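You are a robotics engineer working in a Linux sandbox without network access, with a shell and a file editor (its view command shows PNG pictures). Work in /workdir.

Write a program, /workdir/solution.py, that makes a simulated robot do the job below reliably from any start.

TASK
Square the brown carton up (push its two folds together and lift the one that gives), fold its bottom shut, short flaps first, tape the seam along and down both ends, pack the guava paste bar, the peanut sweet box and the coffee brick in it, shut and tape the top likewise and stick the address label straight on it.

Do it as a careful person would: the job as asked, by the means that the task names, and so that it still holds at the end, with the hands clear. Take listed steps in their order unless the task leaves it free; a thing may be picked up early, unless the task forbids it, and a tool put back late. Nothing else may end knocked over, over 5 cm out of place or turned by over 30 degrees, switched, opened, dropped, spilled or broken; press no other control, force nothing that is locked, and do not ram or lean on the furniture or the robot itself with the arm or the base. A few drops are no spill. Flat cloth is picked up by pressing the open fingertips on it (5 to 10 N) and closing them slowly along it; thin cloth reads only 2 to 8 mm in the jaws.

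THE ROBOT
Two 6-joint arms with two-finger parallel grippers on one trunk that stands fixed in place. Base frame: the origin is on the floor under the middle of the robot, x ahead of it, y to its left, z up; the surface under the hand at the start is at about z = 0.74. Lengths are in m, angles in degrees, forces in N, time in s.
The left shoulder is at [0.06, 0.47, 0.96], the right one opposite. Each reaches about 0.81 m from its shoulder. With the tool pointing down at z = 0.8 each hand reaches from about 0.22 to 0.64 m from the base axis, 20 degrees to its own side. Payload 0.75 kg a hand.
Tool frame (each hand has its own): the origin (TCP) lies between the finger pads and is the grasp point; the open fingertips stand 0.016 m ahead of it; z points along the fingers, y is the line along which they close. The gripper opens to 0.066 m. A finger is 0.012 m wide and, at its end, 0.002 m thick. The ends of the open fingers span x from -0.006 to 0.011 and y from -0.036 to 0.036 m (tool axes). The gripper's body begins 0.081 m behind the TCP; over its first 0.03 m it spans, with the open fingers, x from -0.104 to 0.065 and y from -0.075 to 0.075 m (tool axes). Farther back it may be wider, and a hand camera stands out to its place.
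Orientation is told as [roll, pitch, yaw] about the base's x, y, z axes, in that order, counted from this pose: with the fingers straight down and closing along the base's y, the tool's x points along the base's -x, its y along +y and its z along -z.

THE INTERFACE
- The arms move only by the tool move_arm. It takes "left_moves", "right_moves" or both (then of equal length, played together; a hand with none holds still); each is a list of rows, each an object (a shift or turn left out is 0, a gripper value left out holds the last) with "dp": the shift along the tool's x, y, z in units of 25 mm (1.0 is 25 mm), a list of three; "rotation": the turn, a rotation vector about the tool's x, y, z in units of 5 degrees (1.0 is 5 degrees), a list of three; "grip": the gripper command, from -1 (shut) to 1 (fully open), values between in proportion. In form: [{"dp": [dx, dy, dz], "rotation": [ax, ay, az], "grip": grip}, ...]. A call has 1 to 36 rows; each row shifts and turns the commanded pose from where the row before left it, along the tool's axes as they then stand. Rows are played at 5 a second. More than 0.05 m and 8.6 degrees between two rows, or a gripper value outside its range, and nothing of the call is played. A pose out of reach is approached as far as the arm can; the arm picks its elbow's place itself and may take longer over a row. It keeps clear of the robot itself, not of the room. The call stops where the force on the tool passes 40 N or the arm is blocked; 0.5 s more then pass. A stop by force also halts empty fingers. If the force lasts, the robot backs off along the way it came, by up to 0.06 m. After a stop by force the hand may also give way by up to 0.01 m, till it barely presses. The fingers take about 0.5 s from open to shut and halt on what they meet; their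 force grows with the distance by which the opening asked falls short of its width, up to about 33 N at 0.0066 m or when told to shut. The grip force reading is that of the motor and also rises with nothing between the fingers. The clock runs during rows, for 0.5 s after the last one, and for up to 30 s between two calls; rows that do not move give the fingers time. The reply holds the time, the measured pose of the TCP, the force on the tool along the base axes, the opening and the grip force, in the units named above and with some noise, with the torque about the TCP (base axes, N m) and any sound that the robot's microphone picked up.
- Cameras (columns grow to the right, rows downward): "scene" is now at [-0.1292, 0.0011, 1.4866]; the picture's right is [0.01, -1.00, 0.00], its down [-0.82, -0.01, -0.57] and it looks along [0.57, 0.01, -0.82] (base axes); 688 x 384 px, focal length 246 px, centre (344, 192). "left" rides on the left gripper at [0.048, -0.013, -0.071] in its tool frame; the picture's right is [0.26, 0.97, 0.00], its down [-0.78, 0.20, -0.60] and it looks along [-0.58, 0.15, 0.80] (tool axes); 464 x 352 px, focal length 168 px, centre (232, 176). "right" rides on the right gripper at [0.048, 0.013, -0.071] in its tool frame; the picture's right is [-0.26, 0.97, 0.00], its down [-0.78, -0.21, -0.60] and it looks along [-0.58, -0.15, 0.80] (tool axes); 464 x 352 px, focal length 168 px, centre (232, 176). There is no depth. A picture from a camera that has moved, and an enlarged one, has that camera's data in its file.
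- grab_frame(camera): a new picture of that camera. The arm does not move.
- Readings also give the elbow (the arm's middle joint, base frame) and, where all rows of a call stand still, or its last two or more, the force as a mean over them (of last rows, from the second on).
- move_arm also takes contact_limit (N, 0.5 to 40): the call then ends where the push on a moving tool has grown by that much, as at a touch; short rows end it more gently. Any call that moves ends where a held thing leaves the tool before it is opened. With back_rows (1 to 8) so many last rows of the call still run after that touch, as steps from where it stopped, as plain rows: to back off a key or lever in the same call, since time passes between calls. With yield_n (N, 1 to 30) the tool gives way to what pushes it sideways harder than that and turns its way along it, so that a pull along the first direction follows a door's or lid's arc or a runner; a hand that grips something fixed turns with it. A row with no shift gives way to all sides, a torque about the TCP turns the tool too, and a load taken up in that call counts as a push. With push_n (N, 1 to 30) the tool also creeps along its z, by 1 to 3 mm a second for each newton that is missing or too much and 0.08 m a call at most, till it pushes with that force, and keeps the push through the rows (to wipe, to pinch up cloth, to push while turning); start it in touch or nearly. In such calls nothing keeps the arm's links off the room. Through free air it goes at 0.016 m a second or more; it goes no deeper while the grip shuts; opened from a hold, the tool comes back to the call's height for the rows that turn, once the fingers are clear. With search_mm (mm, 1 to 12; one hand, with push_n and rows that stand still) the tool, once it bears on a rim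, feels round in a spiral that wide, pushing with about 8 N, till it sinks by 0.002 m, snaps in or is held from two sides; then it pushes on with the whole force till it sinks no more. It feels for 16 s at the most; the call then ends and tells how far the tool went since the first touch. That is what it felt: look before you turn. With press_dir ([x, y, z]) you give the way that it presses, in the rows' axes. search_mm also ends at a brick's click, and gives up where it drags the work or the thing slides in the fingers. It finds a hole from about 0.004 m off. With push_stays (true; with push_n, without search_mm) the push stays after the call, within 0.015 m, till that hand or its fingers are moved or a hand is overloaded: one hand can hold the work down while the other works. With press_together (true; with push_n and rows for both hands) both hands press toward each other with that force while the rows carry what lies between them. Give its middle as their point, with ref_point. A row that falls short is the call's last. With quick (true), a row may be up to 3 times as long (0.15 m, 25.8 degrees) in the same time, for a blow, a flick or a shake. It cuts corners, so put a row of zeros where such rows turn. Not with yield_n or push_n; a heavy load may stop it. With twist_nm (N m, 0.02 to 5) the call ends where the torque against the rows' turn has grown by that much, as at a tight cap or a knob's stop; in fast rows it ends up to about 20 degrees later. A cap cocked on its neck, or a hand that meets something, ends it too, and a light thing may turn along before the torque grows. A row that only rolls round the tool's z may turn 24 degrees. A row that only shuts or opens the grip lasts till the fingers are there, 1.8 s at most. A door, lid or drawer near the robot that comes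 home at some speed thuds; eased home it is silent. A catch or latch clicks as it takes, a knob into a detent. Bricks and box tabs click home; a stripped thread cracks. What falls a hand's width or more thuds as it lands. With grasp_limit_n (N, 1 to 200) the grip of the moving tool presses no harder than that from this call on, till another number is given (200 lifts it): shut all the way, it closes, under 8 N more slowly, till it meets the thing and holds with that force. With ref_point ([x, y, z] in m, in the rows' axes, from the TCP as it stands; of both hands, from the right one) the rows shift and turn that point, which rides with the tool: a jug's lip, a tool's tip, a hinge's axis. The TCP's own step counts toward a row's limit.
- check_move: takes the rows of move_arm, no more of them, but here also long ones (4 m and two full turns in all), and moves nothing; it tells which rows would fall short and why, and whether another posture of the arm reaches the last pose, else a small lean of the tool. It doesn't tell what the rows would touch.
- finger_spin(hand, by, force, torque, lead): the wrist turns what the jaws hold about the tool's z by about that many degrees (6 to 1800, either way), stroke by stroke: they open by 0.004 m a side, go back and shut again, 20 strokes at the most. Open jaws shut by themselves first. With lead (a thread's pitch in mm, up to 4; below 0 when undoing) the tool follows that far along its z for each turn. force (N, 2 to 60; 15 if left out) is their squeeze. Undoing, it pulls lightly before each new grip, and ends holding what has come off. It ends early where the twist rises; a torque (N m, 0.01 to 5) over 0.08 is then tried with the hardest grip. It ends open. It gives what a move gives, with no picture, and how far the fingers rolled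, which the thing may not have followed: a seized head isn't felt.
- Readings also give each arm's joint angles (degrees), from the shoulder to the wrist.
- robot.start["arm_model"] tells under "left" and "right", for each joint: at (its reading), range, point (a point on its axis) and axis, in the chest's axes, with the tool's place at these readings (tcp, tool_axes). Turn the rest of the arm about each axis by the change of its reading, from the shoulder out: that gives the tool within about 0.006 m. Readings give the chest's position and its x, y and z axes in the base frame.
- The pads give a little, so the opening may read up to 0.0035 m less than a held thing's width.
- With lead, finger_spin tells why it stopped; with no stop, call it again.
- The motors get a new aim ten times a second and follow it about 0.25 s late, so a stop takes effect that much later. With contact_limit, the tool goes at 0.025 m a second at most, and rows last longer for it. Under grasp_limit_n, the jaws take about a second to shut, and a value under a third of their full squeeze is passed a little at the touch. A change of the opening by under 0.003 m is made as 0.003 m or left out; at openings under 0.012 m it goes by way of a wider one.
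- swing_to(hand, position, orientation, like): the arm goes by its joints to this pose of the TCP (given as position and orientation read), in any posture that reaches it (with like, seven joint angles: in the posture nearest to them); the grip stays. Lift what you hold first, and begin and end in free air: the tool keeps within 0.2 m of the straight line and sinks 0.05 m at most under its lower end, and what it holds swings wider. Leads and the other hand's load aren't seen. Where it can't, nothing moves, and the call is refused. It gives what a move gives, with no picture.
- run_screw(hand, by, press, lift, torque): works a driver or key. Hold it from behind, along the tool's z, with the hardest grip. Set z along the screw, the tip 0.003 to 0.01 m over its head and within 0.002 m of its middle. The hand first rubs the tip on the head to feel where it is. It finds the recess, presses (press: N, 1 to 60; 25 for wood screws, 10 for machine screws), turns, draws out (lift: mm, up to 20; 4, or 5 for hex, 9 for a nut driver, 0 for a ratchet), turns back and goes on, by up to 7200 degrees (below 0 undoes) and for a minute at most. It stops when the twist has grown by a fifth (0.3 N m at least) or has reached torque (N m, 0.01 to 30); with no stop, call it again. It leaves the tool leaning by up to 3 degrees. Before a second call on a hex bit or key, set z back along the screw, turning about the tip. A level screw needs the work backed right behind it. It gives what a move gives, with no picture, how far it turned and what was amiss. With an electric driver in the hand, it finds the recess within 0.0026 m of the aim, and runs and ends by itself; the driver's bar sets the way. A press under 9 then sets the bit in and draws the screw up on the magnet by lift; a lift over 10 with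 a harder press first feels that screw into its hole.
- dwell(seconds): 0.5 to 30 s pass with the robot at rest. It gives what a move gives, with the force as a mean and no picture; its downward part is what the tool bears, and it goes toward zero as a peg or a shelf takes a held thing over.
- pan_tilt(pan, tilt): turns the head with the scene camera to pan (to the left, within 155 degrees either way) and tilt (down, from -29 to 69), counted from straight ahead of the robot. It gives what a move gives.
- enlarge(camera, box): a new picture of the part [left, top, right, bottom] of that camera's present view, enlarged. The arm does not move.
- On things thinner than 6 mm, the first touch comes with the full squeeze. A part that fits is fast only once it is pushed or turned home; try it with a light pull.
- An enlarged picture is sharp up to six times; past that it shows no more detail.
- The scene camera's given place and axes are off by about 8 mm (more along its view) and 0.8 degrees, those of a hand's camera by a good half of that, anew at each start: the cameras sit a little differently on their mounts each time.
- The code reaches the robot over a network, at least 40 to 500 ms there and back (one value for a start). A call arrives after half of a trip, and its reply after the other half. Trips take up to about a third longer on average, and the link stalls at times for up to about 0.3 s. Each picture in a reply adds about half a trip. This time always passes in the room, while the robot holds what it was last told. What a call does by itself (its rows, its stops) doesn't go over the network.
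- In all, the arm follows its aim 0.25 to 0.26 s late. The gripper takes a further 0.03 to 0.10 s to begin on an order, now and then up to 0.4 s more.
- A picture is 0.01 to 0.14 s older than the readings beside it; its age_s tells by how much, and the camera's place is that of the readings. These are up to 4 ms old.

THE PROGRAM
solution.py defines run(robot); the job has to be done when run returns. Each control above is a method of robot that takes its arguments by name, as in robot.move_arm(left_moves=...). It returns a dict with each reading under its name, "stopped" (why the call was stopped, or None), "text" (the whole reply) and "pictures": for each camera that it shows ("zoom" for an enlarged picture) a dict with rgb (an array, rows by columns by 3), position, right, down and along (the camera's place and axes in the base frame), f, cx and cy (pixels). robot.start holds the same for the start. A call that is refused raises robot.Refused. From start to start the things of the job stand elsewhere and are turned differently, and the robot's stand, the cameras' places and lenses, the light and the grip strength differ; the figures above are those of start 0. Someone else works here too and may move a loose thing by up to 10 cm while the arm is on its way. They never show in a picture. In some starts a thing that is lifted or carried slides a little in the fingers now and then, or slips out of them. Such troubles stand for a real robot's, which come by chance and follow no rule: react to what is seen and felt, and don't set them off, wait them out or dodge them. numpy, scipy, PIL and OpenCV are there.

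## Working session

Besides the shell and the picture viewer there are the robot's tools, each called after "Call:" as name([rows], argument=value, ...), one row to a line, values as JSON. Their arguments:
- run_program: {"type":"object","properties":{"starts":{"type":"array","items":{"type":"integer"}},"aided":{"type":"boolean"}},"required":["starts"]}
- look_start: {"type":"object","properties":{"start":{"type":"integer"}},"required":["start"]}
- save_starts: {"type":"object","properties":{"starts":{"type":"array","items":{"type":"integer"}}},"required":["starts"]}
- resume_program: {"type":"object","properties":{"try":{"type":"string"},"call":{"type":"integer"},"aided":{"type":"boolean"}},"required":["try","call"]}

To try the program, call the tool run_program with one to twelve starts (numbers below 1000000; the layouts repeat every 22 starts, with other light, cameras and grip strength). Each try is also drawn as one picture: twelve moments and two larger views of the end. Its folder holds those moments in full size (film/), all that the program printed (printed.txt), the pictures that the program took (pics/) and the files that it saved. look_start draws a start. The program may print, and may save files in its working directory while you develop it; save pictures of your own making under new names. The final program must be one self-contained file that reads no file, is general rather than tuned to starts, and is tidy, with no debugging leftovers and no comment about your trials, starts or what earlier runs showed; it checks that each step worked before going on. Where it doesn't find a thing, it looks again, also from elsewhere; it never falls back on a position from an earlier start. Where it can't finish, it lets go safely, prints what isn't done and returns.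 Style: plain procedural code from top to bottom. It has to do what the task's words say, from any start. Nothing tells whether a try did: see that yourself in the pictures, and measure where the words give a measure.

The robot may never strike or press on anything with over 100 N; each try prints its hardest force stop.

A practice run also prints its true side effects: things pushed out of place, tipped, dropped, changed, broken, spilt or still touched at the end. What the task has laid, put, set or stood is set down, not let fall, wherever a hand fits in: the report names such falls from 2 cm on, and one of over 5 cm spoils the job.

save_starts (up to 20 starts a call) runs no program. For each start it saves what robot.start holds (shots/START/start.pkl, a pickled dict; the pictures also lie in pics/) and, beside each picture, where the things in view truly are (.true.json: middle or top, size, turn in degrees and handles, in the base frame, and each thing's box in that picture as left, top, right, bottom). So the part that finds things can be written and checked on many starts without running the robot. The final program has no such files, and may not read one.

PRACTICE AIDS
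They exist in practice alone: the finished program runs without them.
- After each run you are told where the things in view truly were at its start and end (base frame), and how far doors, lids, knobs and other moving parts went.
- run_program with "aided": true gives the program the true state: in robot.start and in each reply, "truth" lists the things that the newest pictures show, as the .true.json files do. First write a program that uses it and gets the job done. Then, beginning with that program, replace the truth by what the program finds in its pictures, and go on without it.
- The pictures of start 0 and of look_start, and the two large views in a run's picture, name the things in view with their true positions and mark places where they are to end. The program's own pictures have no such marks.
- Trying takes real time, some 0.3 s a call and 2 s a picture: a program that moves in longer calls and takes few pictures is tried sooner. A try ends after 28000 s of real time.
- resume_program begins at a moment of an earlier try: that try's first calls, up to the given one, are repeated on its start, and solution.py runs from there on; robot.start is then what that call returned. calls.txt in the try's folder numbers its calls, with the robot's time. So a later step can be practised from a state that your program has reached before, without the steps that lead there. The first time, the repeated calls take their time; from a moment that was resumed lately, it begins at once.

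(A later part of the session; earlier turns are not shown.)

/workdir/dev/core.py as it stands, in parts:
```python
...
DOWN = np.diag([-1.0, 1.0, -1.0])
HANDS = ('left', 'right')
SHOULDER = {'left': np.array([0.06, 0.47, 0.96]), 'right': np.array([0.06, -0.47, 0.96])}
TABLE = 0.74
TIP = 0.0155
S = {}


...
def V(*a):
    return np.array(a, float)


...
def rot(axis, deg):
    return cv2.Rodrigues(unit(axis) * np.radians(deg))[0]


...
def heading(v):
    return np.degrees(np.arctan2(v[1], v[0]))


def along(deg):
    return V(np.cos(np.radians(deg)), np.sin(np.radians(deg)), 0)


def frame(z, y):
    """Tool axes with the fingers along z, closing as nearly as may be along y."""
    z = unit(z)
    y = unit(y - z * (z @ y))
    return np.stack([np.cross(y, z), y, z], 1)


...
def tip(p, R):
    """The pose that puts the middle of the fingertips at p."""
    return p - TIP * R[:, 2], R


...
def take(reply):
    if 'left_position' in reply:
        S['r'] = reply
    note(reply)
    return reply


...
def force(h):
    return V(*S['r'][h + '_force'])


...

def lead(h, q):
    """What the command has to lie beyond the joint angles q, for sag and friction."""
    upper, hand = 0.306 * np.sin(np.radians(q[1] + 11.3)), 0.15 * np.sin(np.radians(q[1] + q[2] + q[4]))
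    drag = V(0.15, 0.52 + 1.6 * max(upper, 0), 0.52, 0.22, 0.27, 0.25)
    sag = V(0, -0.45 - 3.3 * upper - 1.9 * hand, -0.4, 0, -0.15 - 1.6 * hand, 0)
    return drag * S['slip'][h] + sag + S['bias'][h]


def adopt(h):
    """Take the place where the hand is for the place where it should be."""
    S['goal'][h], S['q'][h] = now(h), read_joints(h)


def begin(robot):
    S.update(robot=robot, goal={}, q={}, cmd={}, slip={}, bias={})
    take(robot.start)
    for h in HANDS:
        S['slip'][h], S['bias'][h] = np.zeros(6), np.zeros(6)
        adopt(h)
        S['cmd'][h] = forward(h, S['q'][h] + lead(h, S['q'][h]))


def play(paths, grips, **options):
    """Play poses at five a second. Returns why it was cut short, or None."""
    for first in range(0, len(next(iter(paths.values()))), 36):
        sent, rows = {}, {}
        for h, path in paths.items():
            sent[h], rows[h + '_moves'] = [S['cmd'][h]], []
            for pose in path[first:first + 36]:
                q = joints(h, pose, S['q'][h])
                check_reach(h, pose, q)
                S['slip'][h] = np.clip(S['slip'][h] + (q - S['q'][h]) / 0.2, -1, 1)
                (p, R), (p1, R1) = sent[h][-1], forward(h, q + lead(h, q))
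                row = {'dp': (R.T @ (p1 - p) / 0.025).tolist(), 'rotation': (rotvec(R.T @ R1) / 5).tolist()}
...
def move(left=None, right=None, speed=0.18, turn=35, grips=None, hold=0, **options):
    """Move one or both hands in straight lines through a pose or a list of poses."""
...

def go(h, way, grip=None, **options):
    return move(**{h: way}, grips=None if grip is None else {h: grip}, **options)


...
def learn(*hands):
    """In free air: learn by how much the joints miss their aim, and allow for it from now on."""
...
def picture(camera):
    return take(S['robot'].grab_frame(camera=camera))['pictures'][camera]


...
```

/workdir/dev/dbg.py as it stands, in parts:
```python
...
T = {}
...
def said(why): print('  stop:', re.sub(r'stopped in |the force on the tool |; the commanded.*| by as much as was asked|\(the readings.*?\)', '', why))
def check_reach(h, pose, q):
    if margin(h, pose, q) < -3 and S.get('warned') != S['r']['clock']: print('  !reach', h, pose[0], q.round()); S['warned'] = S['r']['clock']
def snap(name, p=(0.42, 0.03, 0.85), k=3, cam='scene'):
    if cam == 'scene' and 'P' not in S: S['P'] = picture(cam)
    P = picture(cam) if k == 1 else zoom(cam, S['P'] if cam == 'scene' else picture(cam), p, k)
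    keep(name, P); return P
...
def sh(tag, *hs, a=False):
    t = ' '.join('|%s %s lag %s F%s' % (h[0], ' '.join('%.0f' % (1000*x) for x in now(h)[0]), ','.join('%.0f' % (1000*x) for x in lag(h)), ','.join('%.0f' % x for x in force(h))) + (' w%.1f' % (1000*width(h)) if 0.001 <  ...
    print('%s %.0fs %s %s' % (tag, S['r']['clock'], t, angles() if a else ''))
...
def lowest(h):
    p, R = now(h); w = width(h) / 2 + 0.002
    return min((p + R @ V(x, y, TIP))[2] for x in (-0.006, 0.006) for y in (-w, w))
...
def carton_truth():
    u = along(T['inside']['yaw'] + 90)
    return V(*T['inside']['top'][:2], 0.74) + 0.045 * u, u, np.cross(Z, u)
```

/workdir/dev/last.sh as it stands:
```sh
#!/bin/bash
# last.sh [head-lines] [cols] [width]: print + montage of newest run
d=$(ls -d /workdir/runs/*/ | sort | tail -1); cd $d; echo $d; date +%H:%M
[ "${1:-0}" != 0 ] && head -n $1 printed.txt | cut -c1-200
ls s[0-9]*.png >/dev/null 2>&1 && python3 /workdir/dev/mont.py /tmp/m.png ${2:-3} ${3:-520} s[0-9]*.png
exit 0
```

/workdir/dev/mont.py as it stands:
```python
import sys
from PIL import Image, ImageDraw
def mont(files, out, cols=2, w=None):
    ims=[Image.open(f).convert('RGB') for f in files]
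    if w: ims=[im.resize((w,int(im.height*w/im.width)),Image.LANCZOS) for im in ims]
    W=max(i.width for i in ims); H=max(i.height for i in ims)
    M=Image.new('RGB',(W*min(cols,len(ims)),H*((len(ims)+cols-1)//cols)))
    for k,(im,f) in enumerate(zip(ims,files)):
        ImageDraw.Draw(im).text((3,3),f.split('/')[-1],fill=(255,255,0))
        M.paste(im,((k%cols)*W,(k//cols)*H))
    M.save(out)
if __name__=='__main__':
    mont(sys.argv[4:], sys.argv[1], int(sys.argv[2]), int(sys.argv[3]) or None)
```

```bash
cd /workdir/dev; python3 - <<'E'
s=open('core.py').read()
s=s.replace("TIP = 0.0155\n","TIP = 0.0155\nSTIFFNESS = np.array([78.0, 750.0, 700.0, 33.0, 110.0, 8.0])\n")
s=s.replace('''def lead(h, q):
    """What the command has to lie beyond the joint angles q, for sag and friction."""
''','''def torques(h, q, push):
    """Joint torques with which the fingertips push with the given force."""
    R, p, axes, points = np.eye(3), SHOULDER[h], [], []
    for axis, angle, link in zip((Z, Y, Y, Z, Y, Z), q, (0 * Z, V(0.06, 0, 0.3), 0.3 * Z, 0 * Z, (0.2 + TIP) * Z, 0 * Z)):
        axes.append(R @ axis)
        points.append(p)
        R = R @ rot(axis, angle)
        p = p + R @ link
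    return np.cross(axes, p - np.array(points)) @ push


def lead(h, q):
    """What the command has to lie beyond the joint angles q, for sag, friction and the push asked."""
''')
s=s.replace("    return drag * S['slip'][h] + sag + S['bias'][h]\n","    return drag * S['slip'][h] + sag + S['bias'][h] + np.degrees(torques(h, q, S['push'][h]) / STIFFNESS)\n")
s=s.replace("slip={}, bias={})","slip={}, bias={}, push={})").replace("S['slip'][h], S['bias'][h] = np.zeros(6), np.zeros(6)","S['slip'][h], S['bias'][h], S['push'][h] = np.zeros(6), np.zeros(6), np.zeros(3)")
s=s.replace('''def play(paths, grips, **options):
    """Play poses at five a second. Returns why it was cut short, or None."""
    for first in range(0, len(next(iter(paths.values()))), 36):
''','''def play(paths, grips, push=None, **options):
    """Play poses at five a second, easing over to the push asked. Returns why it was cut short, or None."""
    count = len(next(iter(paths.values())))
    steps = {h: (f - S['push'][h]) / count for h, f in (push or {}).items()}
    for first in range(0, count, 36):
''')
s=s.replace("                check_reach(h, pose, q)\n","                check_reach(h, pose, q)\n                S['push'][h] = S['push'][h] + steps.get(h, 0)\n")
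s=s.replace("                adopt(h)\n                if not reply['stopped']:","                adopt(h)\n                S['push'][h] = np.zeros(3)\n                if not reply['stopped']:")
s=s.replace("def go(h, way, grip=None, **options):\n    return move(**{h: way}, grips=None if grip is None else {h: grip}, **options)","def go(h, way, grip=None, push=None, **options):\n    return move(**{h: way}, grips=None if grip is None else {h: grip}, push=None if push is None else {h: push}, **options)")
open('core.py','w').write(s)
E
cat > e7.py <<'E'
def run(robot):
    begin(robot)
    take(robot.pan_tilt(pan=0,tilt=48))
    c,u,v=carton_truth()
    def wall(side,th,s,tilt,roll=0,out=0):
        t=np.radians(th)
        R=frame(rot(u,-side*tilt)@-Z,side*u)@rot(Z,side*roll)
        return tip(c+side*(0.122+out)*v+s*(Z*np.sin(t)-v*np.cos(t))+0.004*Z*np.cos(t),R)
    up=lambda g,dz:(g[0]+dz*Z,g[1])
    sq=lambda f:{'left':-f*v,'right':f*v}
    a,b=wall(1,0,0,30,out=0.025),wall(-1,0,0.17,35,out=0.015)
    move(left=[up(a,0.1),up(a,0.03)],right=[up(b,0.1),up(b,0.03)],grips={'left':1,'right':1}); learn(*HANDS)
    move(left=[a,wall(1,0,0,30)],right=[b,wall(-1,0,0.17,35)],speed=0.04); sh('touch',*HANDS,a=True)
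    move(left=wall(1,0,0,30),right=wall(-1,0,0.17,35),push=sq(18),hold=5); sh('pushed',*HANDS,a=True)
    for th,f in [(5,18),(10,16),(20,12),(35,6),(50,3),(65,2)]:
        move(left=wall(1,th,0,30),right=wall(-1,th,0.17-min(0.02,th*0.0003),35),push=sq(f),speed=0.05); sh('arc%d'%th,*HANDS,a=True)
    move(left=wall(1,80,0.05,55),right=wall(-1,80,0.15,60),push=sq(2),speed=0.05); sh('80',*HANDS,a=True)
    move(left=wall(1,90,0.10,90),right=wall(-1,90,0.14,90),push=sq(3),speed=0.05); sh('90',*HANDS,a=True); snap('90')
    print(wall(1,90,0.12,90,-90)[1].round(1),wall(-1,90,0.12,90,-90)[1].round(1))
    move(left=wall(1,90,0.12,90,-90),right=wall(-1,90,0.12,90,-90),push=sq(7),speed=0.05); sh('clamp',*HANDS,a=True); snap('clamp')
E
cat core.py dbg.py e7.py > ../solution.py; python3 - <<'E'
exec(open('/workdir/dev/core.py').read())
u,v=X,Y
for side in (1,-1):
  for roll in (90,-90): print(side,roll,(frame(rot(u,-side*90)@-Z,side*u)@rot(Z,side*roll))[:,0].round())
E
```

```text
1 90 [ 1.  0. -0.]
1 -90 [-1.  0. -0.]
-1 90 [ 1. -0. -0.]
-1 -90 [-1. -0. -0.]
```

```bash
cd /workdir/dev; sed -i '/print(wall/d; s/90,-90)/90,90)/g' e7.py; cat core.py dbg.py e7.py > ../solution.py
```

```text
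(no output)
```

Call:
run_program(starts=[5], aided=true)

```text
start 5: the program ran to its end; ended at 21 s after 16 calls; force stops 0; side effects: yd carton right top is still touched; picture: runs/017_start5/film.png
truly, at the start (base frame, m): brown carton middle [0.386, 0.149, 0.742], turned -90.0 degrees; guava paste bar middle [0.328, 0.419, 0.759], turned 126.0 degrees; brown carton inside top [0.342, 0.149, 0.828], turned -90.0 degrees; peanut sweet box middle [0.555, 0.333, 0.759], turned -58.0 degrees; coffee brick middle [0.679, 0.294, 0.761], turned -110.0 degrees; address label middle [0.41, -0.486, 0.815], turned -89.0 degrees; brown carton left wall middle [0.386, 0.184, 0.749], turned to 2.0 degrees (shut 90.0, open 0.0); brown carton left top flap middle [0.476, 0.185, 0.749], turned to 0.0 degrees (shut 90.0, open 0.0); brown carton left bottom flap middle [0.296, 0.184, 0.749], turned to 0.0 degrees (shut 90.0, open 0.0); brown carton back bottom flap middle [0.293, -0.021, 0.752], turned to 0.0 degrees (shut 90.0, open 0.0); brown carton front top flap middle [0.48, 0.149, 0.742], turned to 0.0 degrees (shut 90.0, open 0.0); brown carton back wall middle [0.387, -0.021, 0.752], turned to 178.0 degrees (shut 90.0, open 0.0); brown carton front bottom flap middle [0.293, 0.148, 0.742], turned to 0.0 degrees (shut 90.0, open 0.0); brown carton back top flap middle [0.481, -0.02, 0.752], turned to 0.0 degrees (shut 90.0, open 0.0)
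truly, at the end (base frame, m): brown carton middle [0.389, 0.213, 0.77], turned -92.0 degrees; guava paste bar middle [0.328, 0.419, 0.759], turned 126.0 degrees; brown carton inside top [0.344, 0.235, 0.854], turned -92.0 degrees; peanut sweet box middle [0.555, 0.334, 0.759], turned -58.0 degrees; coffee brick middle [0.679, 0.294, 0.761], turned -110.0 degrees; address label middle [0.41, -0.486, 0.815], turned -89.0 degrees; brown carton left wall middle [0.391, 0.282, 0.814], turned to 40.1 degrees (shut 90.0, open 0.0); brown carton right wall middle [0.382, 0.045, 0.868], turned to 40.1 degrees (shut 90.0, open 0.0); brown carton right top flap middle [0.472, 0.042, 0.868], turned to -0.0 degrees (shut 90.0, open 0.0); brown carton left top flap middle [0.481, 0.278, 0.814], turned to 0.0 degrees (shut 90.0, open 0.0); brown carton left bottom flap middle [0.301, 0.285, 0.813], turned to 0.0 degrees (shut 90.0, open 0.0); brown carton back wall middle [0.384, 0.114, 0.911], turned to 139.9 degrees (shut 90.0, open 0.0); brown carton right bottom flap middle [0.292, 0.049, 0.867], turned to -0.0 degrees (shut 90.0, open 0.0); brown carton back top flap middle [0.478, 0.11, 0.912], turned to 0.0 degrees (shut 90.0, open 0.0); brown carton front top flap middle [0.483, 0.21, 0.771], turned to -0.0 degrees (shut 90.0, open 0.0); brown carton front bottom flap middle [0.295, 0.217, 0.77], turned to 0.0 degrees (shut 90.0, open 0.0)
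truly, parts that move: brown carton left wall turns from 90 (shut) to 0 (open) degrees: 2 at the start, 2 to 81.7 on the way, 40.1 at the end; brown carton left top flap turns from 90 (shut) to 0 (open) degrees: 0 at the start, 0 to 0 on the way, 0 at the end; brown carton left bottom flap turns from 90 (shut) to 0 (open) degrees: 0 at the start, 0 to 0 on the way, 0 at the end; brown carton back bottom flap turns from 90 (shut) to 0 (open) degrees: 0 at the start, 0 to 0 on the way, 0 at the end; brown carton front top flap turns from 90 (shut) to 0 (open) degrees: 0 at the start, 0 to 0 on the way, -0 at the end; brown carton back wall turns from 90 (shut) to 0 (open) degrees: 178 at the start, 98.3 to 178 on the way, 139.9 at the end; brown carton front bottom flap turns from 90 (shut) to 0 (open) degrees: 0 at the start, 0 to 0 on the way, 0 at the end; brown carton back top flap turns from 90 (shut) to 0 (open) degrees: 0 at the start, 0 to 0 on the way, 0 at the end
touch 7s |l 390 277 757 lag -3,2,0 F-5,1,3 |r 388 -149 757 lag -1,-3,-0 F-4,-4,4 lw=2 in[342, 150, 828] -90.0
pushed 9s |l 392 274 759 lag -5,5,-1 F0,20,9 |r 388 -148 757 lag -1,-4,-0 F-2,-20,4 lw=2 in[343, 150, 828] -90.0
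arc5 10s |l 392 274 759 lag -5,5,-1 F-0,20,9 |r 389 -146 772 lag -2,-3,-0 F5,-17,-7 lw=7 in[342, 150, 828] -90.0
arc10 11s |l 392 275 759 lag -5,4,-1 F-2,18,7 |r 390 -145 786 lag -3,-1,-1 F2,-15,-5 lw=12 in[342, 150, 828] -90.0
arc20 12s |l 392 276 759 lag -5,3,-1 F-5,16,11 |r 391 -136 814 lag -4,0,-2 F-0,-15,-3 lw=23 in[343, 150, 828] -90.0
arc35 14s |l 392 277 758 lag -5,2,-2 F-4,11,13 |r 394 -113 854 lag -7,1,-7 F1,-9,-1 lw=39 in[343, 149, 828] -90.0
arc50 15s |l 392 279 758 lag -5,0,-2 F-7,11,16 |r 393 -80 885 lag -6,-1,-11 F-2,-8,2 lw=54 in[344, 149, 828] -90.0
arc65 17s |l 394 281 756 lag -7,-2,-0 F-4,8,8 |r 399 -47 904 lag -12,2,-13 F-2,-10,11 lw=68 in[344, 149, 828] -90.0
80 18s |l 391 278 797 lag -4,-3,2 F2,4,4 |r 391 -9 909 lag -4,-4,-13 F-0,-3,12 lw=82 in[344, 149, 828] -90.0
90 20s |l 388 282 838 lag -1,4,2 F-4,-1,4 |r 379 18 878 lag 8,-7,2 F-4,-5,3 lw=42 in[345, 232, 853] -92.0
  !reach left [0.387  0.2865 0.8431] [  3.  44. 121. -87.  91. 179.]
  stop: left hand out of reach, approached as far as the arm can
clamp 21s |l 390 283 843 lag 0,0,0 F2,0,-7 |r 380 19 876 lag 0,0,0 F-2,-4,4 lw=40 rw=40 in[344, 235, 854] -92.0
```

```bash
cd /workdir/dev; ./last.sh 0 3 520
```

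```text
/workdir/runs/017_start5/
02:45
```

View /tmp/m.png

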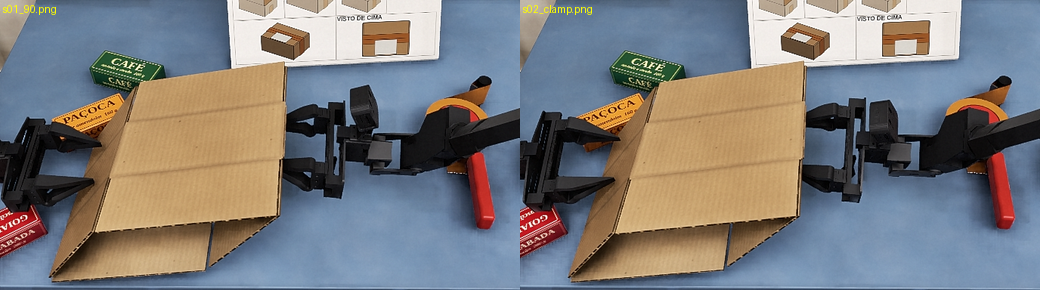

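```bash
cd /workdir/dev
cat > e8.py <<'E'
def run(robot):
    begin(robot)
    take(robot.pan_tilt(pan=0,tilt=48))
    c,u,v=carton_truth(); yaw=heading(u)
    def stop(c,yaw,tilt=30,out=0,up=0):
        u=along(yaw); v=np.cross(Z,u)
        return tip(c+(0.122+out)*v+(0.004+up)*Z,frame(rot(u,-tilt)@-Z,u))
    def hook(c,yaw,th,tilt,d,out=0,up=0):
        u=along(yaw); v=np.cross(Z,u); t=np.radians(th)
        R=rot(u,tilt)@rot(Z,yaw)@DOWN
        K=c-0.122*v+0.17*(Z*np.sin(t)-v*np.cos(t))
        p=K-d*Z+d*np.tan(np.radians(min(tilt,90-th)))*v-out*v+up*Z
        return tip(p+0.033*R[:,1],R)
    def sq(f,down=0,yaw=yaw):
        v=along(yaw+90); return {'left':-f*v,'right':f*v-down*Z}
    move(left=[stop(c,yaw,30,0.02,z) for z in (0.1,0.03)],right=[hook(c,yaw,2,18,0.004,0.015,z) for z in (0.1,0.03)],grips={'left':1,'right':1}); learn(*HANDS)
    move(left=[stop(c,yaw,30,o) for o in (0.02,0)],right=[hook(c,yaw,2,18,0.004,o) for o in (0.015,0)],speed=0.04); sh('touch',*HANDS,a=True)
    move(left=stop(c,yaw),right=hook(c,yaw,2,18,0.004),push=sq(18),hold=5); sh('pushed',*HANDS,a=True)
    for th,f in [(6,18),(12,16),(22,12),(35,6),(50,3),(65,2)]:
        move(left=stop(c,yaw),right=hook(c,yaw,th,18+th*0.15,0.004+th*0.0002),push=sq(f),speed=0.06); sh('arc%d'%th,*HANDS,a=True)
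    snap('65')
    c,yaw=V(0.41,0,TABLE),0
    move(left=stop(c,yaw,50,0,0.012),right=hook(c,yaw,75,32,0.025),push=sq(2,0,0),speed=0.08); sh('slid',*HANDS,a=True)
    move(left=stop(c,yaw,55,0,0.02),right=hook(c,yaw,88,32,0.035),push=sq(2,0,0),speed=0.06); sh('88',*HANDS,a=True)
    go('right',hook(c,yaw,90,32,0.035),push=sq(2,7,0)['right'],hold=2); sh('press',*HANDS,a=True); snap('90')
    go('left',[stop(c,yaw,50,0.03,0.07),stop(c,yaw,40,0.15,0.15)],push=0*Z); sh('alone','right',a=True)
    for top in (115,135,145):
        go('right',[hook(c,yaw,th,32,0.035) for th in np.linspace(95,top,5)],push=sq(1,5,0)['right'],speed=0.08,hold=2); sh('top%d'%top,'right',a=True)
        if top==135: snap('135')
        go('right',[hook(c,yaw,th,32,0.035) for th in np.linspace(top,top-45,4)],push=sq(0,2,0)['right'],speed=0.08); sh('back','right',a=True)
        go('right',hook(c,yaw,top-45,32,0.035,0.04,0.05),push=0*Z,speed=0.05); sh('free',a=True)
        take(robot.dwell(seconds=3)); sh('later',a=True); snap('free')
        th=T['left wall']['now']; 
        go('right',[hook(c,yaw,th,32,0.035,0.015,0.02),hook(c,yaw,th,32,0.035)],speed=0.05)
        go('right',hook(c,yaw,max(90,th),32,0.035),push=sq(1,7,0)['right'],speed=0.05); sh('again','right',a=True)
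E
cat core.py dbg.py e8.py > ../solution.py
```

```text
(no output)
```

Call:
run_program(starts=[5], aided=true)

```text
start 5: the program ran to its end; ended at 86 s after 39 calls; force stops 3, the hardest at 52 N; side effects: none; picture: runs/018_start5/film.png
truly, at the start (base frame, m): brown carton middle [0.386, 0.149, 0.742], turned -90.0 degrees; guava paste bar middle [0.328, 0.419, 0.759], turned 126.0 degrees; brown carton inside top [0.342, 0.149, 0.828], turned -90.0 degrees; peanut sweet box middle [0.555, 0.333, 0.759], turned -58.0 degrees; coffee brick middle [0.679, 0.294, 0.761], turned -110.0 degrees; address label middle [0.41, -0.486, 0.815], turned -89.0 degrees; brown carton left wall middle [0.386, 0.184, 0.749], turned to 2.0 degrees (shut 90.0, open 0.0); brown carton left top flap middle [0.476, 0.185, 0.749], turned to 0.0 degrees (shut 90.0, open 0.0); brown carton left bottom flap middle [0.296, 0.184, 0.749], turned to 0.0 degrees (shut 90.0, open 0.0); brown carton back bottom flap middle [0.293, -0.021, 0.752], turned to 0.0 degrees (shut 90.0, open 0.0); brown carton front top flap middle [0.48, 0.149, 0.742], turned to 0.0 degrees (shut 90.0, open 0.0); brown carton back wall middle [0.387, -0.021, 0.752], turned to 178.0 degrees (shut 90.0, open 0.0); brown carton front bottom flap middle [0.293, 0.148, 0.742], turned to 0.0 degrees (shut 90.0, open 0.0); brown carton back top flap middle [0.481, -0.02, 0.752], turned to 0.0 degrees (shut 90.0, open 0.0)
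truly, at the end (base frame, m): brown carton middle [0.433, 0.16, 0.742], turned -93.0 degrees; guava paste bar middle [0.328, 0.419, 0.759], turned 126.0 degrees; brown carton inside top [0.388, 0.162, 0.828], turned -93.0 degrees; peanut sweet box middle [0.557, 0.34, 0.759], turned -55.0 degrees; coffee brick middle [0.679, 0.294, 0.761], turned -110.0 degrees; address label middle [0.41, -0.486, 0.815], turned -89.0 degrees; brown carton left wall middle [0.434, 0.195, 0.749], turned to 2.0 degrees (shut 90.0, open 0.0); brown carton back wall middle [0.425, -0.009, 0.752], turned to 178.0 degrees (shut 90.0, open 0.0); brown carton left bottom flap middle [0.345, 0.2, 0.749], turned to -0.0 degrees (shut 90.0, open 0.0); brown carton back bottom flap middle [0.331, -0.005, 0.751], turned to 0.4 degrees (shut 90.0, open 0.0); brown carton left top flap middle [0.524, 0.191, 0.748], turned to 0.3 degrees (shut 90.0, open 0.0); brown carton back top flap middle [0.518, -0.014, 0.751], turned to 0.4 degrees (shut 90.0, open 0.0); brown carton front bottom flap middle [0.339, 0.165, 0.742], turned to 0.2 degrees (shut 90.0, open 0.0); brown carton front top flap middle [0.526, 0.156, 0.742], turned to 0.1 degrees (shut 90.0, open 0.0); red tape gun middle [0.494, -0.324, 0.769], turned 10.0 degrees; label feeder middle [0.436, -0.485, 0.777], turned -89.0 degrees
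truly, parts that move: brown carton left wall turns from 90 (shut) to 0 (open) degrees: 2 at the start, 2 to 2 on the way, 2 at the end; brown carton left top flap turns from 90 (shut) to 0 (open) degrees: 0 at the start, 0 to 0.3 on the way, 0.3 at the end; brown carton left bottom flap turns from 90 (shut) to 0 (open) degrees: 0 at the start, 0 to 0 on the way, -0 at the end; brown carton back bottom flap turns from 90 (shut) to 0 (open) degrees: 0 at the start, 0 to 0.4 on the way, 0.4 at the end; brown carton front top flap turns from 90 (shut) to 0 (open) degrees: 0 at the start, 0 to 0.1 on the way, 0.1 at the end; brown carton back wall turns from 90 (shut) to 0 (open) degrees: 178 at the start, 178 to 178 on the way, 178 at the end; brown carton front bottom flap turns from 90 (shut) to 0 (open) degrees: 0 at the start, 0 to 0.2 on the way, 0.2 at the end; brown carton back top flap turns from 90 (shut) to 0 (open) degrees: 0 at the start, 0 to 0.4 on the way, 0.4 at the end
touch 7s |l 391 279 757 lag -4,-0,0 F-5,1,3 |r 387 -113 767 lag -0,-2,-0 F-5,-6,3 lw=2 in[342, 151, 829] -90.0
pushed 9s |l 393 277 758 lag -6,2,-0 F-0,20,6 |r 389 -113 767 lag -2,-2,0 F0,-20,4 lw=2 in[343, 151, 828] -90.0
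arc6 9s |l 393 277 758 lag -6,2,-0 F-1,19,5 |r 383 -114 772 lag 4,-0,6 F9,-10,-6 lw=2 in[342, 152, 830] -91.0
arc12 10s |l 393 277 758 lag -6,1,-0 F-0,18,7 |r 384 -114 787 lag 3,2,8 F5,-15,-6 lw=2 in[342, 155, 834] -91.0
arc22 12s |l 393 278 757 lag -6,0,0 F-3,18,10 |r 391 -110 816 lag -4,8,6 F0,-19,-4 lw=2 in[344, 162, 842] -90.0
arc35 13s |l 393 279 757 lag -6,-0,0 F-2,6,7 |r 389 -82 855 lag -2,-1,-1 F2,-2,-6 lw=2 in[345, 179, 859] -89.0
arc50 14s |l 392 277 757 lag -5,2,1 F-3,4,6 |r 382 -46 888 lag 5,-7,-3 F-4,-6,-1 lw=2 in[345, 194, 871] -88.0
arc65 16s |l 394 280 757 lag -7,-2,1 F-4,7,7 |r 400 -25 910 lag -13,10,-3 F-7,-17,6 lw=2 in[349, 206, 875] -86.0
slid 19s |l 415 136 762 lag -5,-2,4 F-4,6,4 |r 412 -140 914 lag -3,1,-4 F4,-2,0 lw=2 rw=2 in[374, 75, 878] -87.0
88 20s |l 418 144 769 lag -8,-9,4 F1,7,6 |r 430 -125 910 lag -20,18,-4 F-4,-16,7 lw=2 rw=2 in[380, 91, 877] -85.0
press 21s |l 419 144 769 lag -9,-10,4 F0,7,6 |r 434 -124 906 lag -24,22,-1 F-6,-16,7 lw=2 rw=2 in[381, 92, 876] -85.0
alone 23s |r 406 -97 903 lag 4,-5,3 F-2,-1,2 lw=2 in[380, 152, 870] -90.0
top115 25s |r 408 -45 886 lag 2,-1,3 F-6,-6,1 lw=2 in[390, 204, 867] -93.0
back 28s |r 410 -146 894 lag -0,-2,2 F8,5,-3 lw=2 in[388, 162, 828] -93.0
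free 30s  lw=2 in[388, 162, 828] -93.0
later 33s  lw=2 in[388, 162, 828] -93.0
  stop: row 22 (right hand): passed its limit at 42 N 
again 42s |r 408 -100 912 lag 2,-2,-6 F-6,-5,-0 w62.4 lw=2 in[388, 162, 828] -93.0
top135 45s |r 409 -12 866 lag 1,-5,-10 F-2,-3,2 w62.4 lw=2 in[388, 162, 828] -93.0
back 48s |r 411 -104 915 lag -1,2,-9 F7,6,-2 w62.4 lw=2 in[388, 162, 828] -93.0
free 50s  lw=2 in[388, 162, 828] -93.0
later 53s  lw=2 in[388, 162, 828] -93.0
  stop: row 26 (right hand): passed its limit at 42 N 
again 64s |r 409 -98 912 lag 1,-4,-6 F-1,-1,-3 w62.4 lw=2 in[388, 162, 828] -93.0
top145 67s |r 410 -8 842 lag 0,-5,-8 F-6,-7,2 w62.4 lw=2 in[388, 162, 828] -93.0
back 70s |r 409 -76 911 lag 1,-2,-8 F7,7,-2 w62.4 lw=2 in[388, 162, 828] -93.0
free 72s  lw=2 in[388, 162, 828] -93.0
later 75s  lw=2 in[388, 162, 828] -93.0
  stop: row 28 (right hand): passed its limit at 52 N 
again 86s |r 404 -99 911 lag 6,-3,-6 F-2,-2,-3 w62.4 lw=2 in[388, 162, 828] -93.0
```

```bash
cd /workdir/dev; ./last.sh 6 3 520
```

```text
/workdir/runs/018_start5/
02:49
touch 7s |l 391 279 757 lag -4,-0,0 F-5,1,3 |r 387 -113 767 lag -0,-2,-0 F-5,-6,3 lw=2 in[342, 151, 829] -90.0
pushed 9s |l 393 277 758 lag -6,2,-0 F-0,20,6 |r 389 -113 767 lag -2,-2,0 F0,-20,4 lw=2 in[343, 151, 828] -90.0
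arc6 9s |l 393 277 758 lag -6,2,-0 F-1,19,5 |r 383 -114 772 lag 4,-0,6 F9,-10,-6 lw=2 in[342, 152, 830] -91.0
arc12 10s |l 393 277 758 lag -6,1,-0 F-0,18,7 |r 384 -114 787 lag 3,2,8 F5,-15,-6 lw=2 in[342, 155, 834] -91.0
arc22 12s |l 393 278 757 lag -6,0,0 F-3,18,10 |r 391 -110 816 lag -4,8,6 F0,-19,-4 lw=2 in[344, 162, 842] -90.0
arc35 13s |l 393 279 757 lag -6,-0,0 F-2,6,7 |r 389 -82 855 lag -2,-1,-1 F2,-2,-6 lw=2 in[345, 179, 859] -89.0
```

View /tmp/m.png

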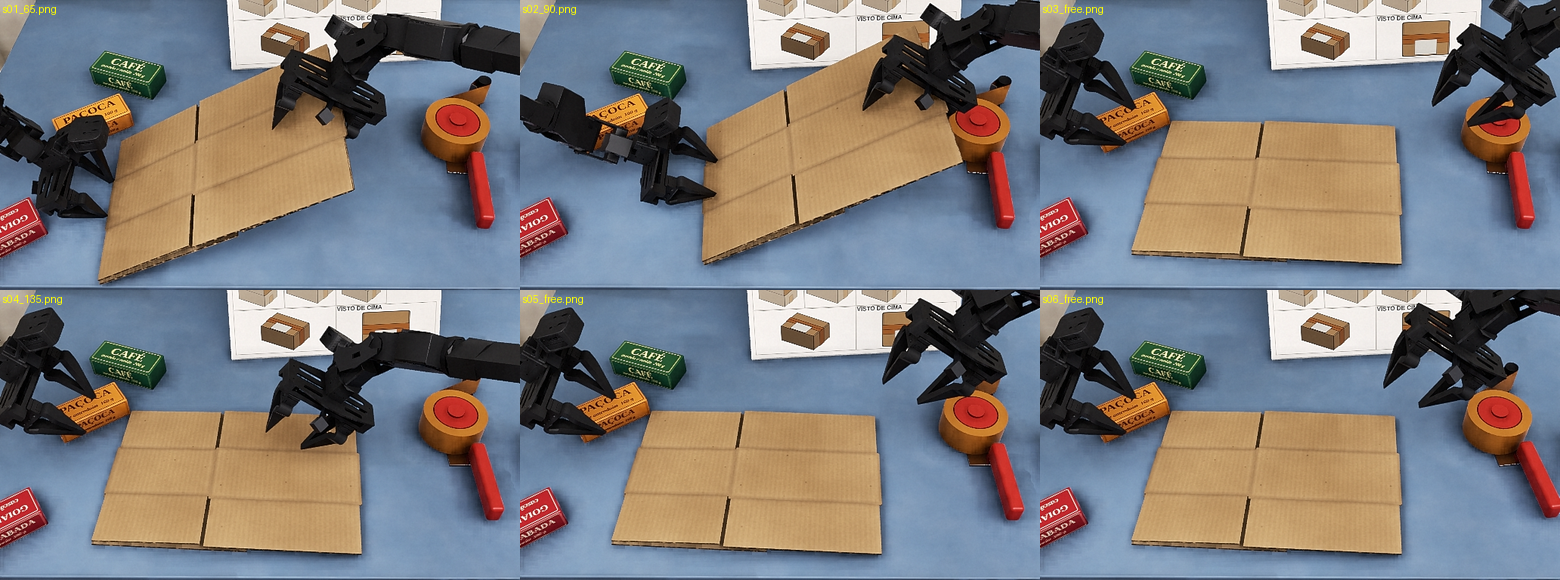

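```bash
cd /workdir/dev; cat > e9.py <<'E'
def run(robot):
    begin(robot)
    take(robot.pan_tilt(pan=0,tilt=48))
    def stop(tilt,out=0,up=0):
        return tip(c+(0.122+out)*v+(0.002+0.006*np.sin(np.radians(tilt))+up)*Z,frame(rot(u,-tilt)@-Z,u))
    def lift(kind,tilt,th,out=0,up=0):
        t=np.radians(th); K=c-(0.122+out)*v+0.17*(Z*np.sin(t)-v*np.cos(t))+up*Z
        if kind=='h':
            R=rot(u,tilt)@rot(Z,heading(u))@DOWN
            return tip(K+0.002*Z+0.004*v+0.033*R[:,1],R)
        return tip(K+(0.001+0.006*np.sin(np.radians(tilt)))*Z,frame(rot(u,tilt)@-Z,-u))
    for tl,lu,kind,tr,ru,f in [(30,0,'h',35,0,18),(30,0,'u',20,0,18),(30,0,'u',8,0,18),(12,0,'u',20,0,18),(0,0,'u',35,0,18),(30,0,'u',35,0,10),(30,0,'u',35,0.005,18),(30,0.003,'u',35,0,18),(12,0,'h',18,0,18),(30,0,'h',18,0,28)]:
        picture('scene'); c,u,v=carton_truth()
        sq=lambda f:{'left':-f*v,'right':f*v}
        move(left=[stop(tl,0.02,0.03)],right=[lift(kind,tr,0,0.015,0.03)],grips={'left':1,'right':1}); learn(*HANDS)
        move(left=[stop(tl,o,lu) for o in (0.02,0)],right=[lift(kind,tr,0,o,ru) for o in (0.015,0)],speed=0.05)
        move(left=stop(tl,0,lu),right=lift(kind,tr,0,0,ru),push=sq(f),hold=4); res=[T['left wall']['now']]; low=[round(1000*(lowest(h)-TABLE),1) for h in HANDS]
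        for th in (4,8,12):
            move(left=stop(tl,0,lu),right=lift(kind,tr,th,0,ru),speed=0.05); res.append(T['left wall']['now'])
        print(tl,lu,kind,tr,ru,f,'low',*low,'->',*res)
        move(left=stop(tl,0,lu),right=lift(kind,tr,1,0,ru),push=sq(1),speed=0.05)
        move(left=[stop(tl,0.02,0.005),stop(tl,0.02,0.03)],right=[lift(kind,tr,1,0.02),lift(kind,tr,0,0.02,0.04)],push=sq(0),speed=0.08)
E
cat core.py dbg.py e9.py > ../solution.py
```

```text
(no output)
```

Call:
run_program(starts=[5,8], aided=true)

```text
start 5: the program ran to its end; ended at 113 s after 91 calls; force stops 0; side effects: none; picture: runs/019_start5/film.png
truly, at the start (base frame, m): brown carton middle [0.386, 0.149, 0.742], turned -90.0 degrees; guava paste bar middle [0.328, 0.419, 0.759], turned 126.0 degrees; brown carton inside top [0.342, 0.149, 0.828], turned -90.0 degrees; peanut sweet box middle [0.555, 0.333, 0.759], turned -58.0 degrees; coffee brick middle [0.679, 0.294, 0.761], turned -110.0 degrees; address label middle [0.41, -0.486, 0.815], turned -89.0 degrees; brown carton left wall middle [0.386, 0.184, 0.749], turned to 2.0 degrees (shut 90.0, open 0.0); brown carton left top flap middle [0.476, 0.185, 0.749], turned to 0.0 degrees (shut 90.0, open 0.0); brown carton left bottom flap middle [0.296, 0.184, 0.749], turned to 0.0 degrees (shut 90.0, open 0.0); brown carton back bottom flap middle [0.293, -0.021, 0.752], turned to 0.0 degrees (shut 90.0, open 0.0); brown carton front top flap middle [0.48, 0.149, 0.742], turned to 0.0 degrees (shut 90.0, open 0.0); brown carton back wall middle [0.387, -0.021, 0.752], turned to 178.0 degrees (shut 90.0, open 0.0); brown carton front bottom flap middle [0.293, 0.148, 0.742], turned to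 0.0 degrees (shut 90.0, open 0.0); brown carton back top flap middle [0.481, -0.02, 0.752], turned to 0.0 degrees (shut 90.0, open 0.0)
truly, at the end (base frame, m): brown carton middle [0.382, 0.103, 0.742], turned -85.0 degrees; guava paste bar middle [0.328, 0.419, 0.759], turned 126.0 degrees; brown carton inside top [0.337, 0.099, 0.829], turned -85.0 degrees; peanut sweet box middle [0.555, 0.333, 0.759], turned -58.0 degrees; coffee brick middle [0.679, 0.294, 0.761], turned -110.0 degrees; address label middle [0.41, -0.486, 0.815], turned -89.0 degrees; brown carton left wall middle [0.379, 0.138, 0.749], turned to 2.0 degrees (shut 90.0, open 0.0); brown carton back wall middle [0.396, -0.067, 0.752], turned to 178.0 degrees (shut 90.0, open 0.0); brown carton left top flap middle [0.468, 0.145, 0.749], turned to 0.0 degrees (shut 90.0, open 0.0); brown carton left bottom flap middle [0.289, 0.13, 0.749], turned to 0.1 degrees (shut 90.0, open 0.0); brown carton back top flap middle [0.489, -0.059, 0.751], turned to 0.2 degrees (shut 90.0, open 0.0); brown carton back bottom flap middle [0.302, -0.075, 0.751], turned to 0.2 degrees (shut 90.0, open 0.0); brown carton front top flap middle [0.475, 0.11, 0.742], turned to 0.0 degrees (shut 90.0, open 0.0); red tape gun middle [0.495, -0.309, 0.769], turned -5.0 degrees; brown carton front bottom flap middle [0.288, 0.095, 0.742], turned to -0.0 degrees (shut 90.0, open 0.0); label feeder middle [0.436, -0.485, 0.777], turned -89.0 degrees
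truly, parts that move: brown carton left wall turns from 90 (shut) to 0 (open) degrees: 2 at the start, 2 to 16.1 on the way, 2 at the end; brown carton left top flap turns from 90 (shut) to 0 (open) degrees: 0 at the start, 0 to 0 on the way, 0 at the end; brown carton left bottom flap turns from 90 (shut) to 0 (open) degrees: 0 at the start, 0 to 0.1 on the way, 0.1 at the end; brown carton back bottom flap turns from 90 (shut) to 0 (open) degrees: 0 at the start, 0 to 0.2 on the way, 0.2 at the end; brown carton front top flap turns from 90 (shut) to 0 (open) degrees: 0 at the start, 0 to 0 on the way, 0 at the end; brown carton back wall turns from 90 (shut) to 0 (open) degrees: 178 at the start, 163.9 to 178 on the way, 178 at the end; brown carton front bottom flap turns from 90 (shut) to 0 (open) degrees: 0 at the start, 0 to 0 on the way, -0 at the end; brown carton back top flap turns from 90 (shut) to 0 (open) degrees: 0 at the start, 0 to 0.2 on the way, 0.2 at the end
30 0 h 35 0 18 low 1.7 1.8 -> 2.0 2.0 2.0 2.0
30 0 u 20 0 18 low 1.2 1.8 -> 2.1 6.0 10.1 15.3
30 0 u 8 0 18 low -1.0 0.7 -> 2.0 2.0 2.0 2.1
12 0 u 20 0 18 low 0.2 -0.1 -> 2.0 5.7 9.9 14.7
0 0 u 35 0 18 low 1.4 -0.0 -> 2.0 6.6 11.1 16.1
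30 0 u 35 0 10 low 5.0 0.2 -> 2.0 6.5 8.7 9.6
30 0 u 35 0.005 18 low 0.4 7.4 -> 2.0 2.0 2.0 2.0
30 0.003 u 35 0 18 low 4.4 1.6 -> 2.0 2.0 2.0 2.0
12 0 h 18 0 18 low 3.8 1.2 -> 2.0 2.0 2.1 2.1
  stop: row 5 (right hand): the arm was blocked (hand on something outside)
30 0 h 18 0 28 low 4.1 2.6 -> 2.0 2.4 2.0 2.0

start 8: the program ran to its end; ended at 109 s after 91 calls; force stops 2, the hardest at 40 N; side effects: yd carton back is still touched; yd carton right is still touched; picture: runs/019_start8/film.png
truly, at the start (base frame, m): guava paste bar middle [0.333, 0.36, 0.759], turned 71.0 degrees; brown carton inside top [0.431, 0.159, 0.828], turned -94.0 degrees; peanut sweet box middle [0.588, 0.356, 0.759], turned 13.0 degrees; coffee brick middle [0.45, 0.427, 0.761], turned -115.0 degrees; address label middle [0.508, -0.48, 0.815], turned -55.0 degrees; brown carton back bottom flap middle [0.369, -0.007, 0.752], turned to 0.0 degrees (shut 90.0, open 0.0); brown carton back wall middle [0.462, -0.014, 0.752], turned to 178.0 degrees (shut 90.0, open 0.0); brown carton left bottom flap middle [0.388, 0.197, 0.749], turned to 0.0 degrees (shut 90.0, open 0.0); brown carton back top flap middle [0.556, -0.021, 0.752], turned to 0.0 degrees (shut 90.0, open 0.0); brown carton left wall middle [0.478, 0.19, 0.749], turned to 2.0 degrees (shut 90.0, open 0.0); brown carton front bottom flap middle [0.382, 0.162, 0.742], turned to 0.0 degrees (shut 90.0, open 0.0); red tape gun middle [0.503, -0.261, 0.769], turned 1.0 degrees; brown carton left top flap middle [0.567, 0.184, 0.749], turned to 0.0 degrees (shut 90.0, open 0.0)
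truly, at the end (base frame, m): guava paste bar middle [0.333, 0.36, 0.759], turned 71.0 degrees; brown carton inside top [0.255, -0.298, 0.837], turned 8.0 degrees; peanut sweet box middle [0.6, 0.36, 0.759], turned 16.0 degrees; coffee brick middle [0.45, 0.427, 0.761], turned -115.0 degrees; address label middle [0.508, -0.48, 0.815], turned -55.0 degrees; brown carton back wall middle [0.431, -0.221, 0.831], turned to 178.0 degrees (shut 90.0, open 0.0); brown carton left top flap middle [0.227, -0.159, 0.763], turned to 1.2 degrees (shut 90.0, open 0.0); brown carton back bottom flap middle [0.446, -0.313, 0.825], turned to -4.7 degrees (shut 90.0, open 0.0); brown carton back top flap middle [0.414, -0.129, 0.84], turned to 0.0 degrees (shut 90.0, open 0.0); brown carton front top flap middle [0.261, -0.149, 0.769], turned to -1.2 degrees (shut 90.0, open 0.0); brown carton left wall middle [0.242, -0.247, 0.754], turned to 2.0 degrees (shut 90.0, open 0.0); brown carton left bottom flap middle [0.256, -0.336, 0.751], turned to -8.3 degrees (shut 90.0, open 0.0); brown carton front bottom flap middle [0.291, -0.334, 0.758], turned to 8.9 degrees (shut 90.0, open 0.0); label feeder middle [0.529, -0.466, 0.777], turned -55.0 degrees; leaflet middle [0.816, 0.027, 0.873], turned -89.0 degrees
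truly, parts that move: brown carton back bottom flap turns from 90 (shut) to 0 (open) degrees: 0 at the start, -7.8 to 0 on the way, -4.7 at the end; brown carton back wall turns from 90 (shut) to 0 (open) degrees: 178 at the start, 178 to 178 on the way, 178 at the end; brown carton left bottom flap turns from 90 (shut) to 0 (open) degrees: 0 at the start, -11.1 to 0 on the way, -8.3 at the end; brown carton back top flap turns from 90 (shut) to 0 (open) degrees: 0 at the start, 0 to 0 on the way, 0 at the end; brown carton left wall turns from 90 (shut) to 0 (open) degrees: 2 at the start, 2 to 2 on the way, 2 at the end; brown carton front bottom flap turns from 90 (shut) to 0 (open) degrees: 0 at the start, 0 to 11.9 on the way, 8.9 at the end; brown carton left top flap turns from 90 (shut) to 0 (open) degrees: 0 at the start, 0 to 1.4 on the way, 1.2 at the end; brown carton front top flap turns from 90 (shut) to 0 (open) degrees: 0 at the start, -1.8 to 0 on the way, -1.2 at the end
-88.  71.  16.  29.  85. -87.]
  stop: right hand out of reach, approached as far as the arm can
  !reach left [ 0.1713 -0.1699  0.8464] [-89.  71.  16.  29.  86. -89.]
  stop: left hand out of reach, approached as far as the arm can
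  !reach left [ 0.1654 -0.1857  0.8408] [-89.  71.  16.  27.  87. -91.]
  stop: left hand out of reach, approached as far as the arm can
  !reach left [ 0.1742 -0.1641  0.846 ] [-88.  71.  16.  29.  86. -89.]
  stop: left hand out of reach, approached as far as the arm can
  !reach left [ 0.1691 -0.1845  0.8346] [-88.  72.  16.  27.  87. -91.]
  stop: left hand out of reach, approached as far as the arm can
  !reach left [ 0.175  -0.1646  0.8451] [-88.  71.  16.  29.  86. -89.]
  stop: left hand out of reach, approached as far as the arm can
  !reach left [ 0.175  -0.1646  0.8451] [-88.  71.  16.  29.  86. -89.]
  stop: row 2 (right hand): passed its limit at 40 N 
  !reach left [ 0.1753 -0.1649  0.8494] [-88.  71.  16.  29.  86. -89.]
  stop: left hand out of reach, approached as far as the arm can
12 0 h 18 0 18 low 89.2 51.3 -> 2.0 2.0 2.0 2.0
  !reach left [ 0.177  -0.1611  0.8461] [-88.  71.  16.  27.  86. -91.]
  stop: left hand out of reach, approached as far as the arm can
  !reach left [ 0.1746 -0.1657  0.8437] [-88.  71.  16.  27.  87. -92.]
  stop: left hand out of reach, approached as far as the arm can
  !reach left [ 0.1636 -0.1817  0.8376] [-89.  72.  16.  29.  88. -94.]
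  stop: left hand out of reach, approached as far as the arm can
  !reach left [ 0.1755 -0.1605  0.8451] [-88.  71.  16.  28.  86. -91.]
  stop: left hand out of reach, approached as far as the arm can
  !reach left [ 0.1675 -0.1808  0.8316] [-89.  72.  16.  29.  87. -94.]
  stop: row 2 (right hand): passed its limit at 40 N 
  !reach left [ 0.1767 -0.1614  0.8489] [-88.  71.  16.  28.  86. -91.]
  stop: left hand out of reach, approached as far as the arm can
  !reach left [ 0.1777 -0.1572  0.8447] [-88.  71.  16.  29.  87. -93.]
  stop: left hand out of reach, approached as far as the arm can
  !reach left [ 0.1777 -0.1572  0.8448] [-88.  71.  16.  29.  87. -93.]
  stop: left hand out of reach, approached as far as the arm can
30 0 h 18 0 28 low 93.0 55.9 -> 2.0 2.0 2.0 2.0
  !reach left [ 0.1778 -0.1571  0.8448] [-88.  71.  16.  29.  87. -93.]
  stop: left hand out of reach, approached as far as the arm can
  !reach left [ 0.1743 -0.1619  0.8424] [-89.  71.  16.  29.  87. -94.]
  stop: left hand out of reach, approached as far as the arm can
```

```bash
cd /workdir/runs/019_start8; head -12 printed.txt | cut -c1-150; cd ../../dev; python3 - <<'E'
import json,numpy as np
for s in range(20):
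    d=json.load(open(f'../shots/{s}/pics/000_scene.true.json')); T={t['name']:t for t in d}
    i=T.get('brown carton inside')
    if not i: print(s,'none'); continue
    a=np.radians(i['yaw']+90); u=np.array([np.cos(a),np.sin(a)]); v=np.array([-u[1],u[0]]); c=np.array(i['top'][:2])+0.045*u
    out='%2d c %.3f %.3f yaw %4.0f  Rfold %s'%(s,*c,np.degrees(a),(c-0.29*v).round(2))
    g=T.get('red tape gun')
    if g:
        b=np.radians(g['yaw']); G=np.array([[np.cos(b),-np.sin(b)],[np.sin(b),np.cos(b)]]); r=np.array(g['centre'][:2])+G@[0.0345,0.0085]
        out+=' roll gap %3.0f at u %4.0f'%(1000*(-(r-c)@v-0.29-0.054),1000*(r-c)@u)
    else: out+=' '*24
    best=9
    for n in ('guava paste bar','peanut sweet box','coffee brick'):
        if n in T:
            t=T[n]; b=np.radians(t['yaw']); G=np.array([[np.cos(b),-np.sin(b)],[np.sin(b),np.cos(b)]])
            pts=np.array([np.array(t['centre'][:2])+G@(np.array([x,y])*t['size'][:2]) for x in np.linspace(-.5,.5,15) for y in np.linspace(-.5,.5,7)])-c
            m=abs(pts@u)<0.06
            if m.any(): best=min(best,(pts@v)[m].min()-0.12)
    print(out,' goods gap %.0f'%(1000*best))
E
```

```text
30 0 h 35 0 18 low 8.4 1.7 -> 2.0 2.0 2.0 2.0
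  stop: row 7 (right hand): the arm was blocked
  stop: row 5 (right hand): the arm was blocked
  stop: row 5 (right hand): the arm was blocked
  stop: row 5 (right hand): the arm was blocked
  stop: row 5 (right hand): the arm was blocked
  stop: row 5 (right hand): the arm was blocked
30 0 u 20 0 18 low 32.6 74.7 -> 2.0 2.0 2.0 2.0
  stop: row 5 (right hand): the arm was blocked
  stop: row 5 (right hand): the arm was blocked
  stop: row 6 (right hand): the arm was blocked
  stop: row 6 (right hand): the arm was blockedTraceback (most recent call last):
  File "<stdin>", line 3, in <module>
TypeError: string indices must be integers, not 'str'
```

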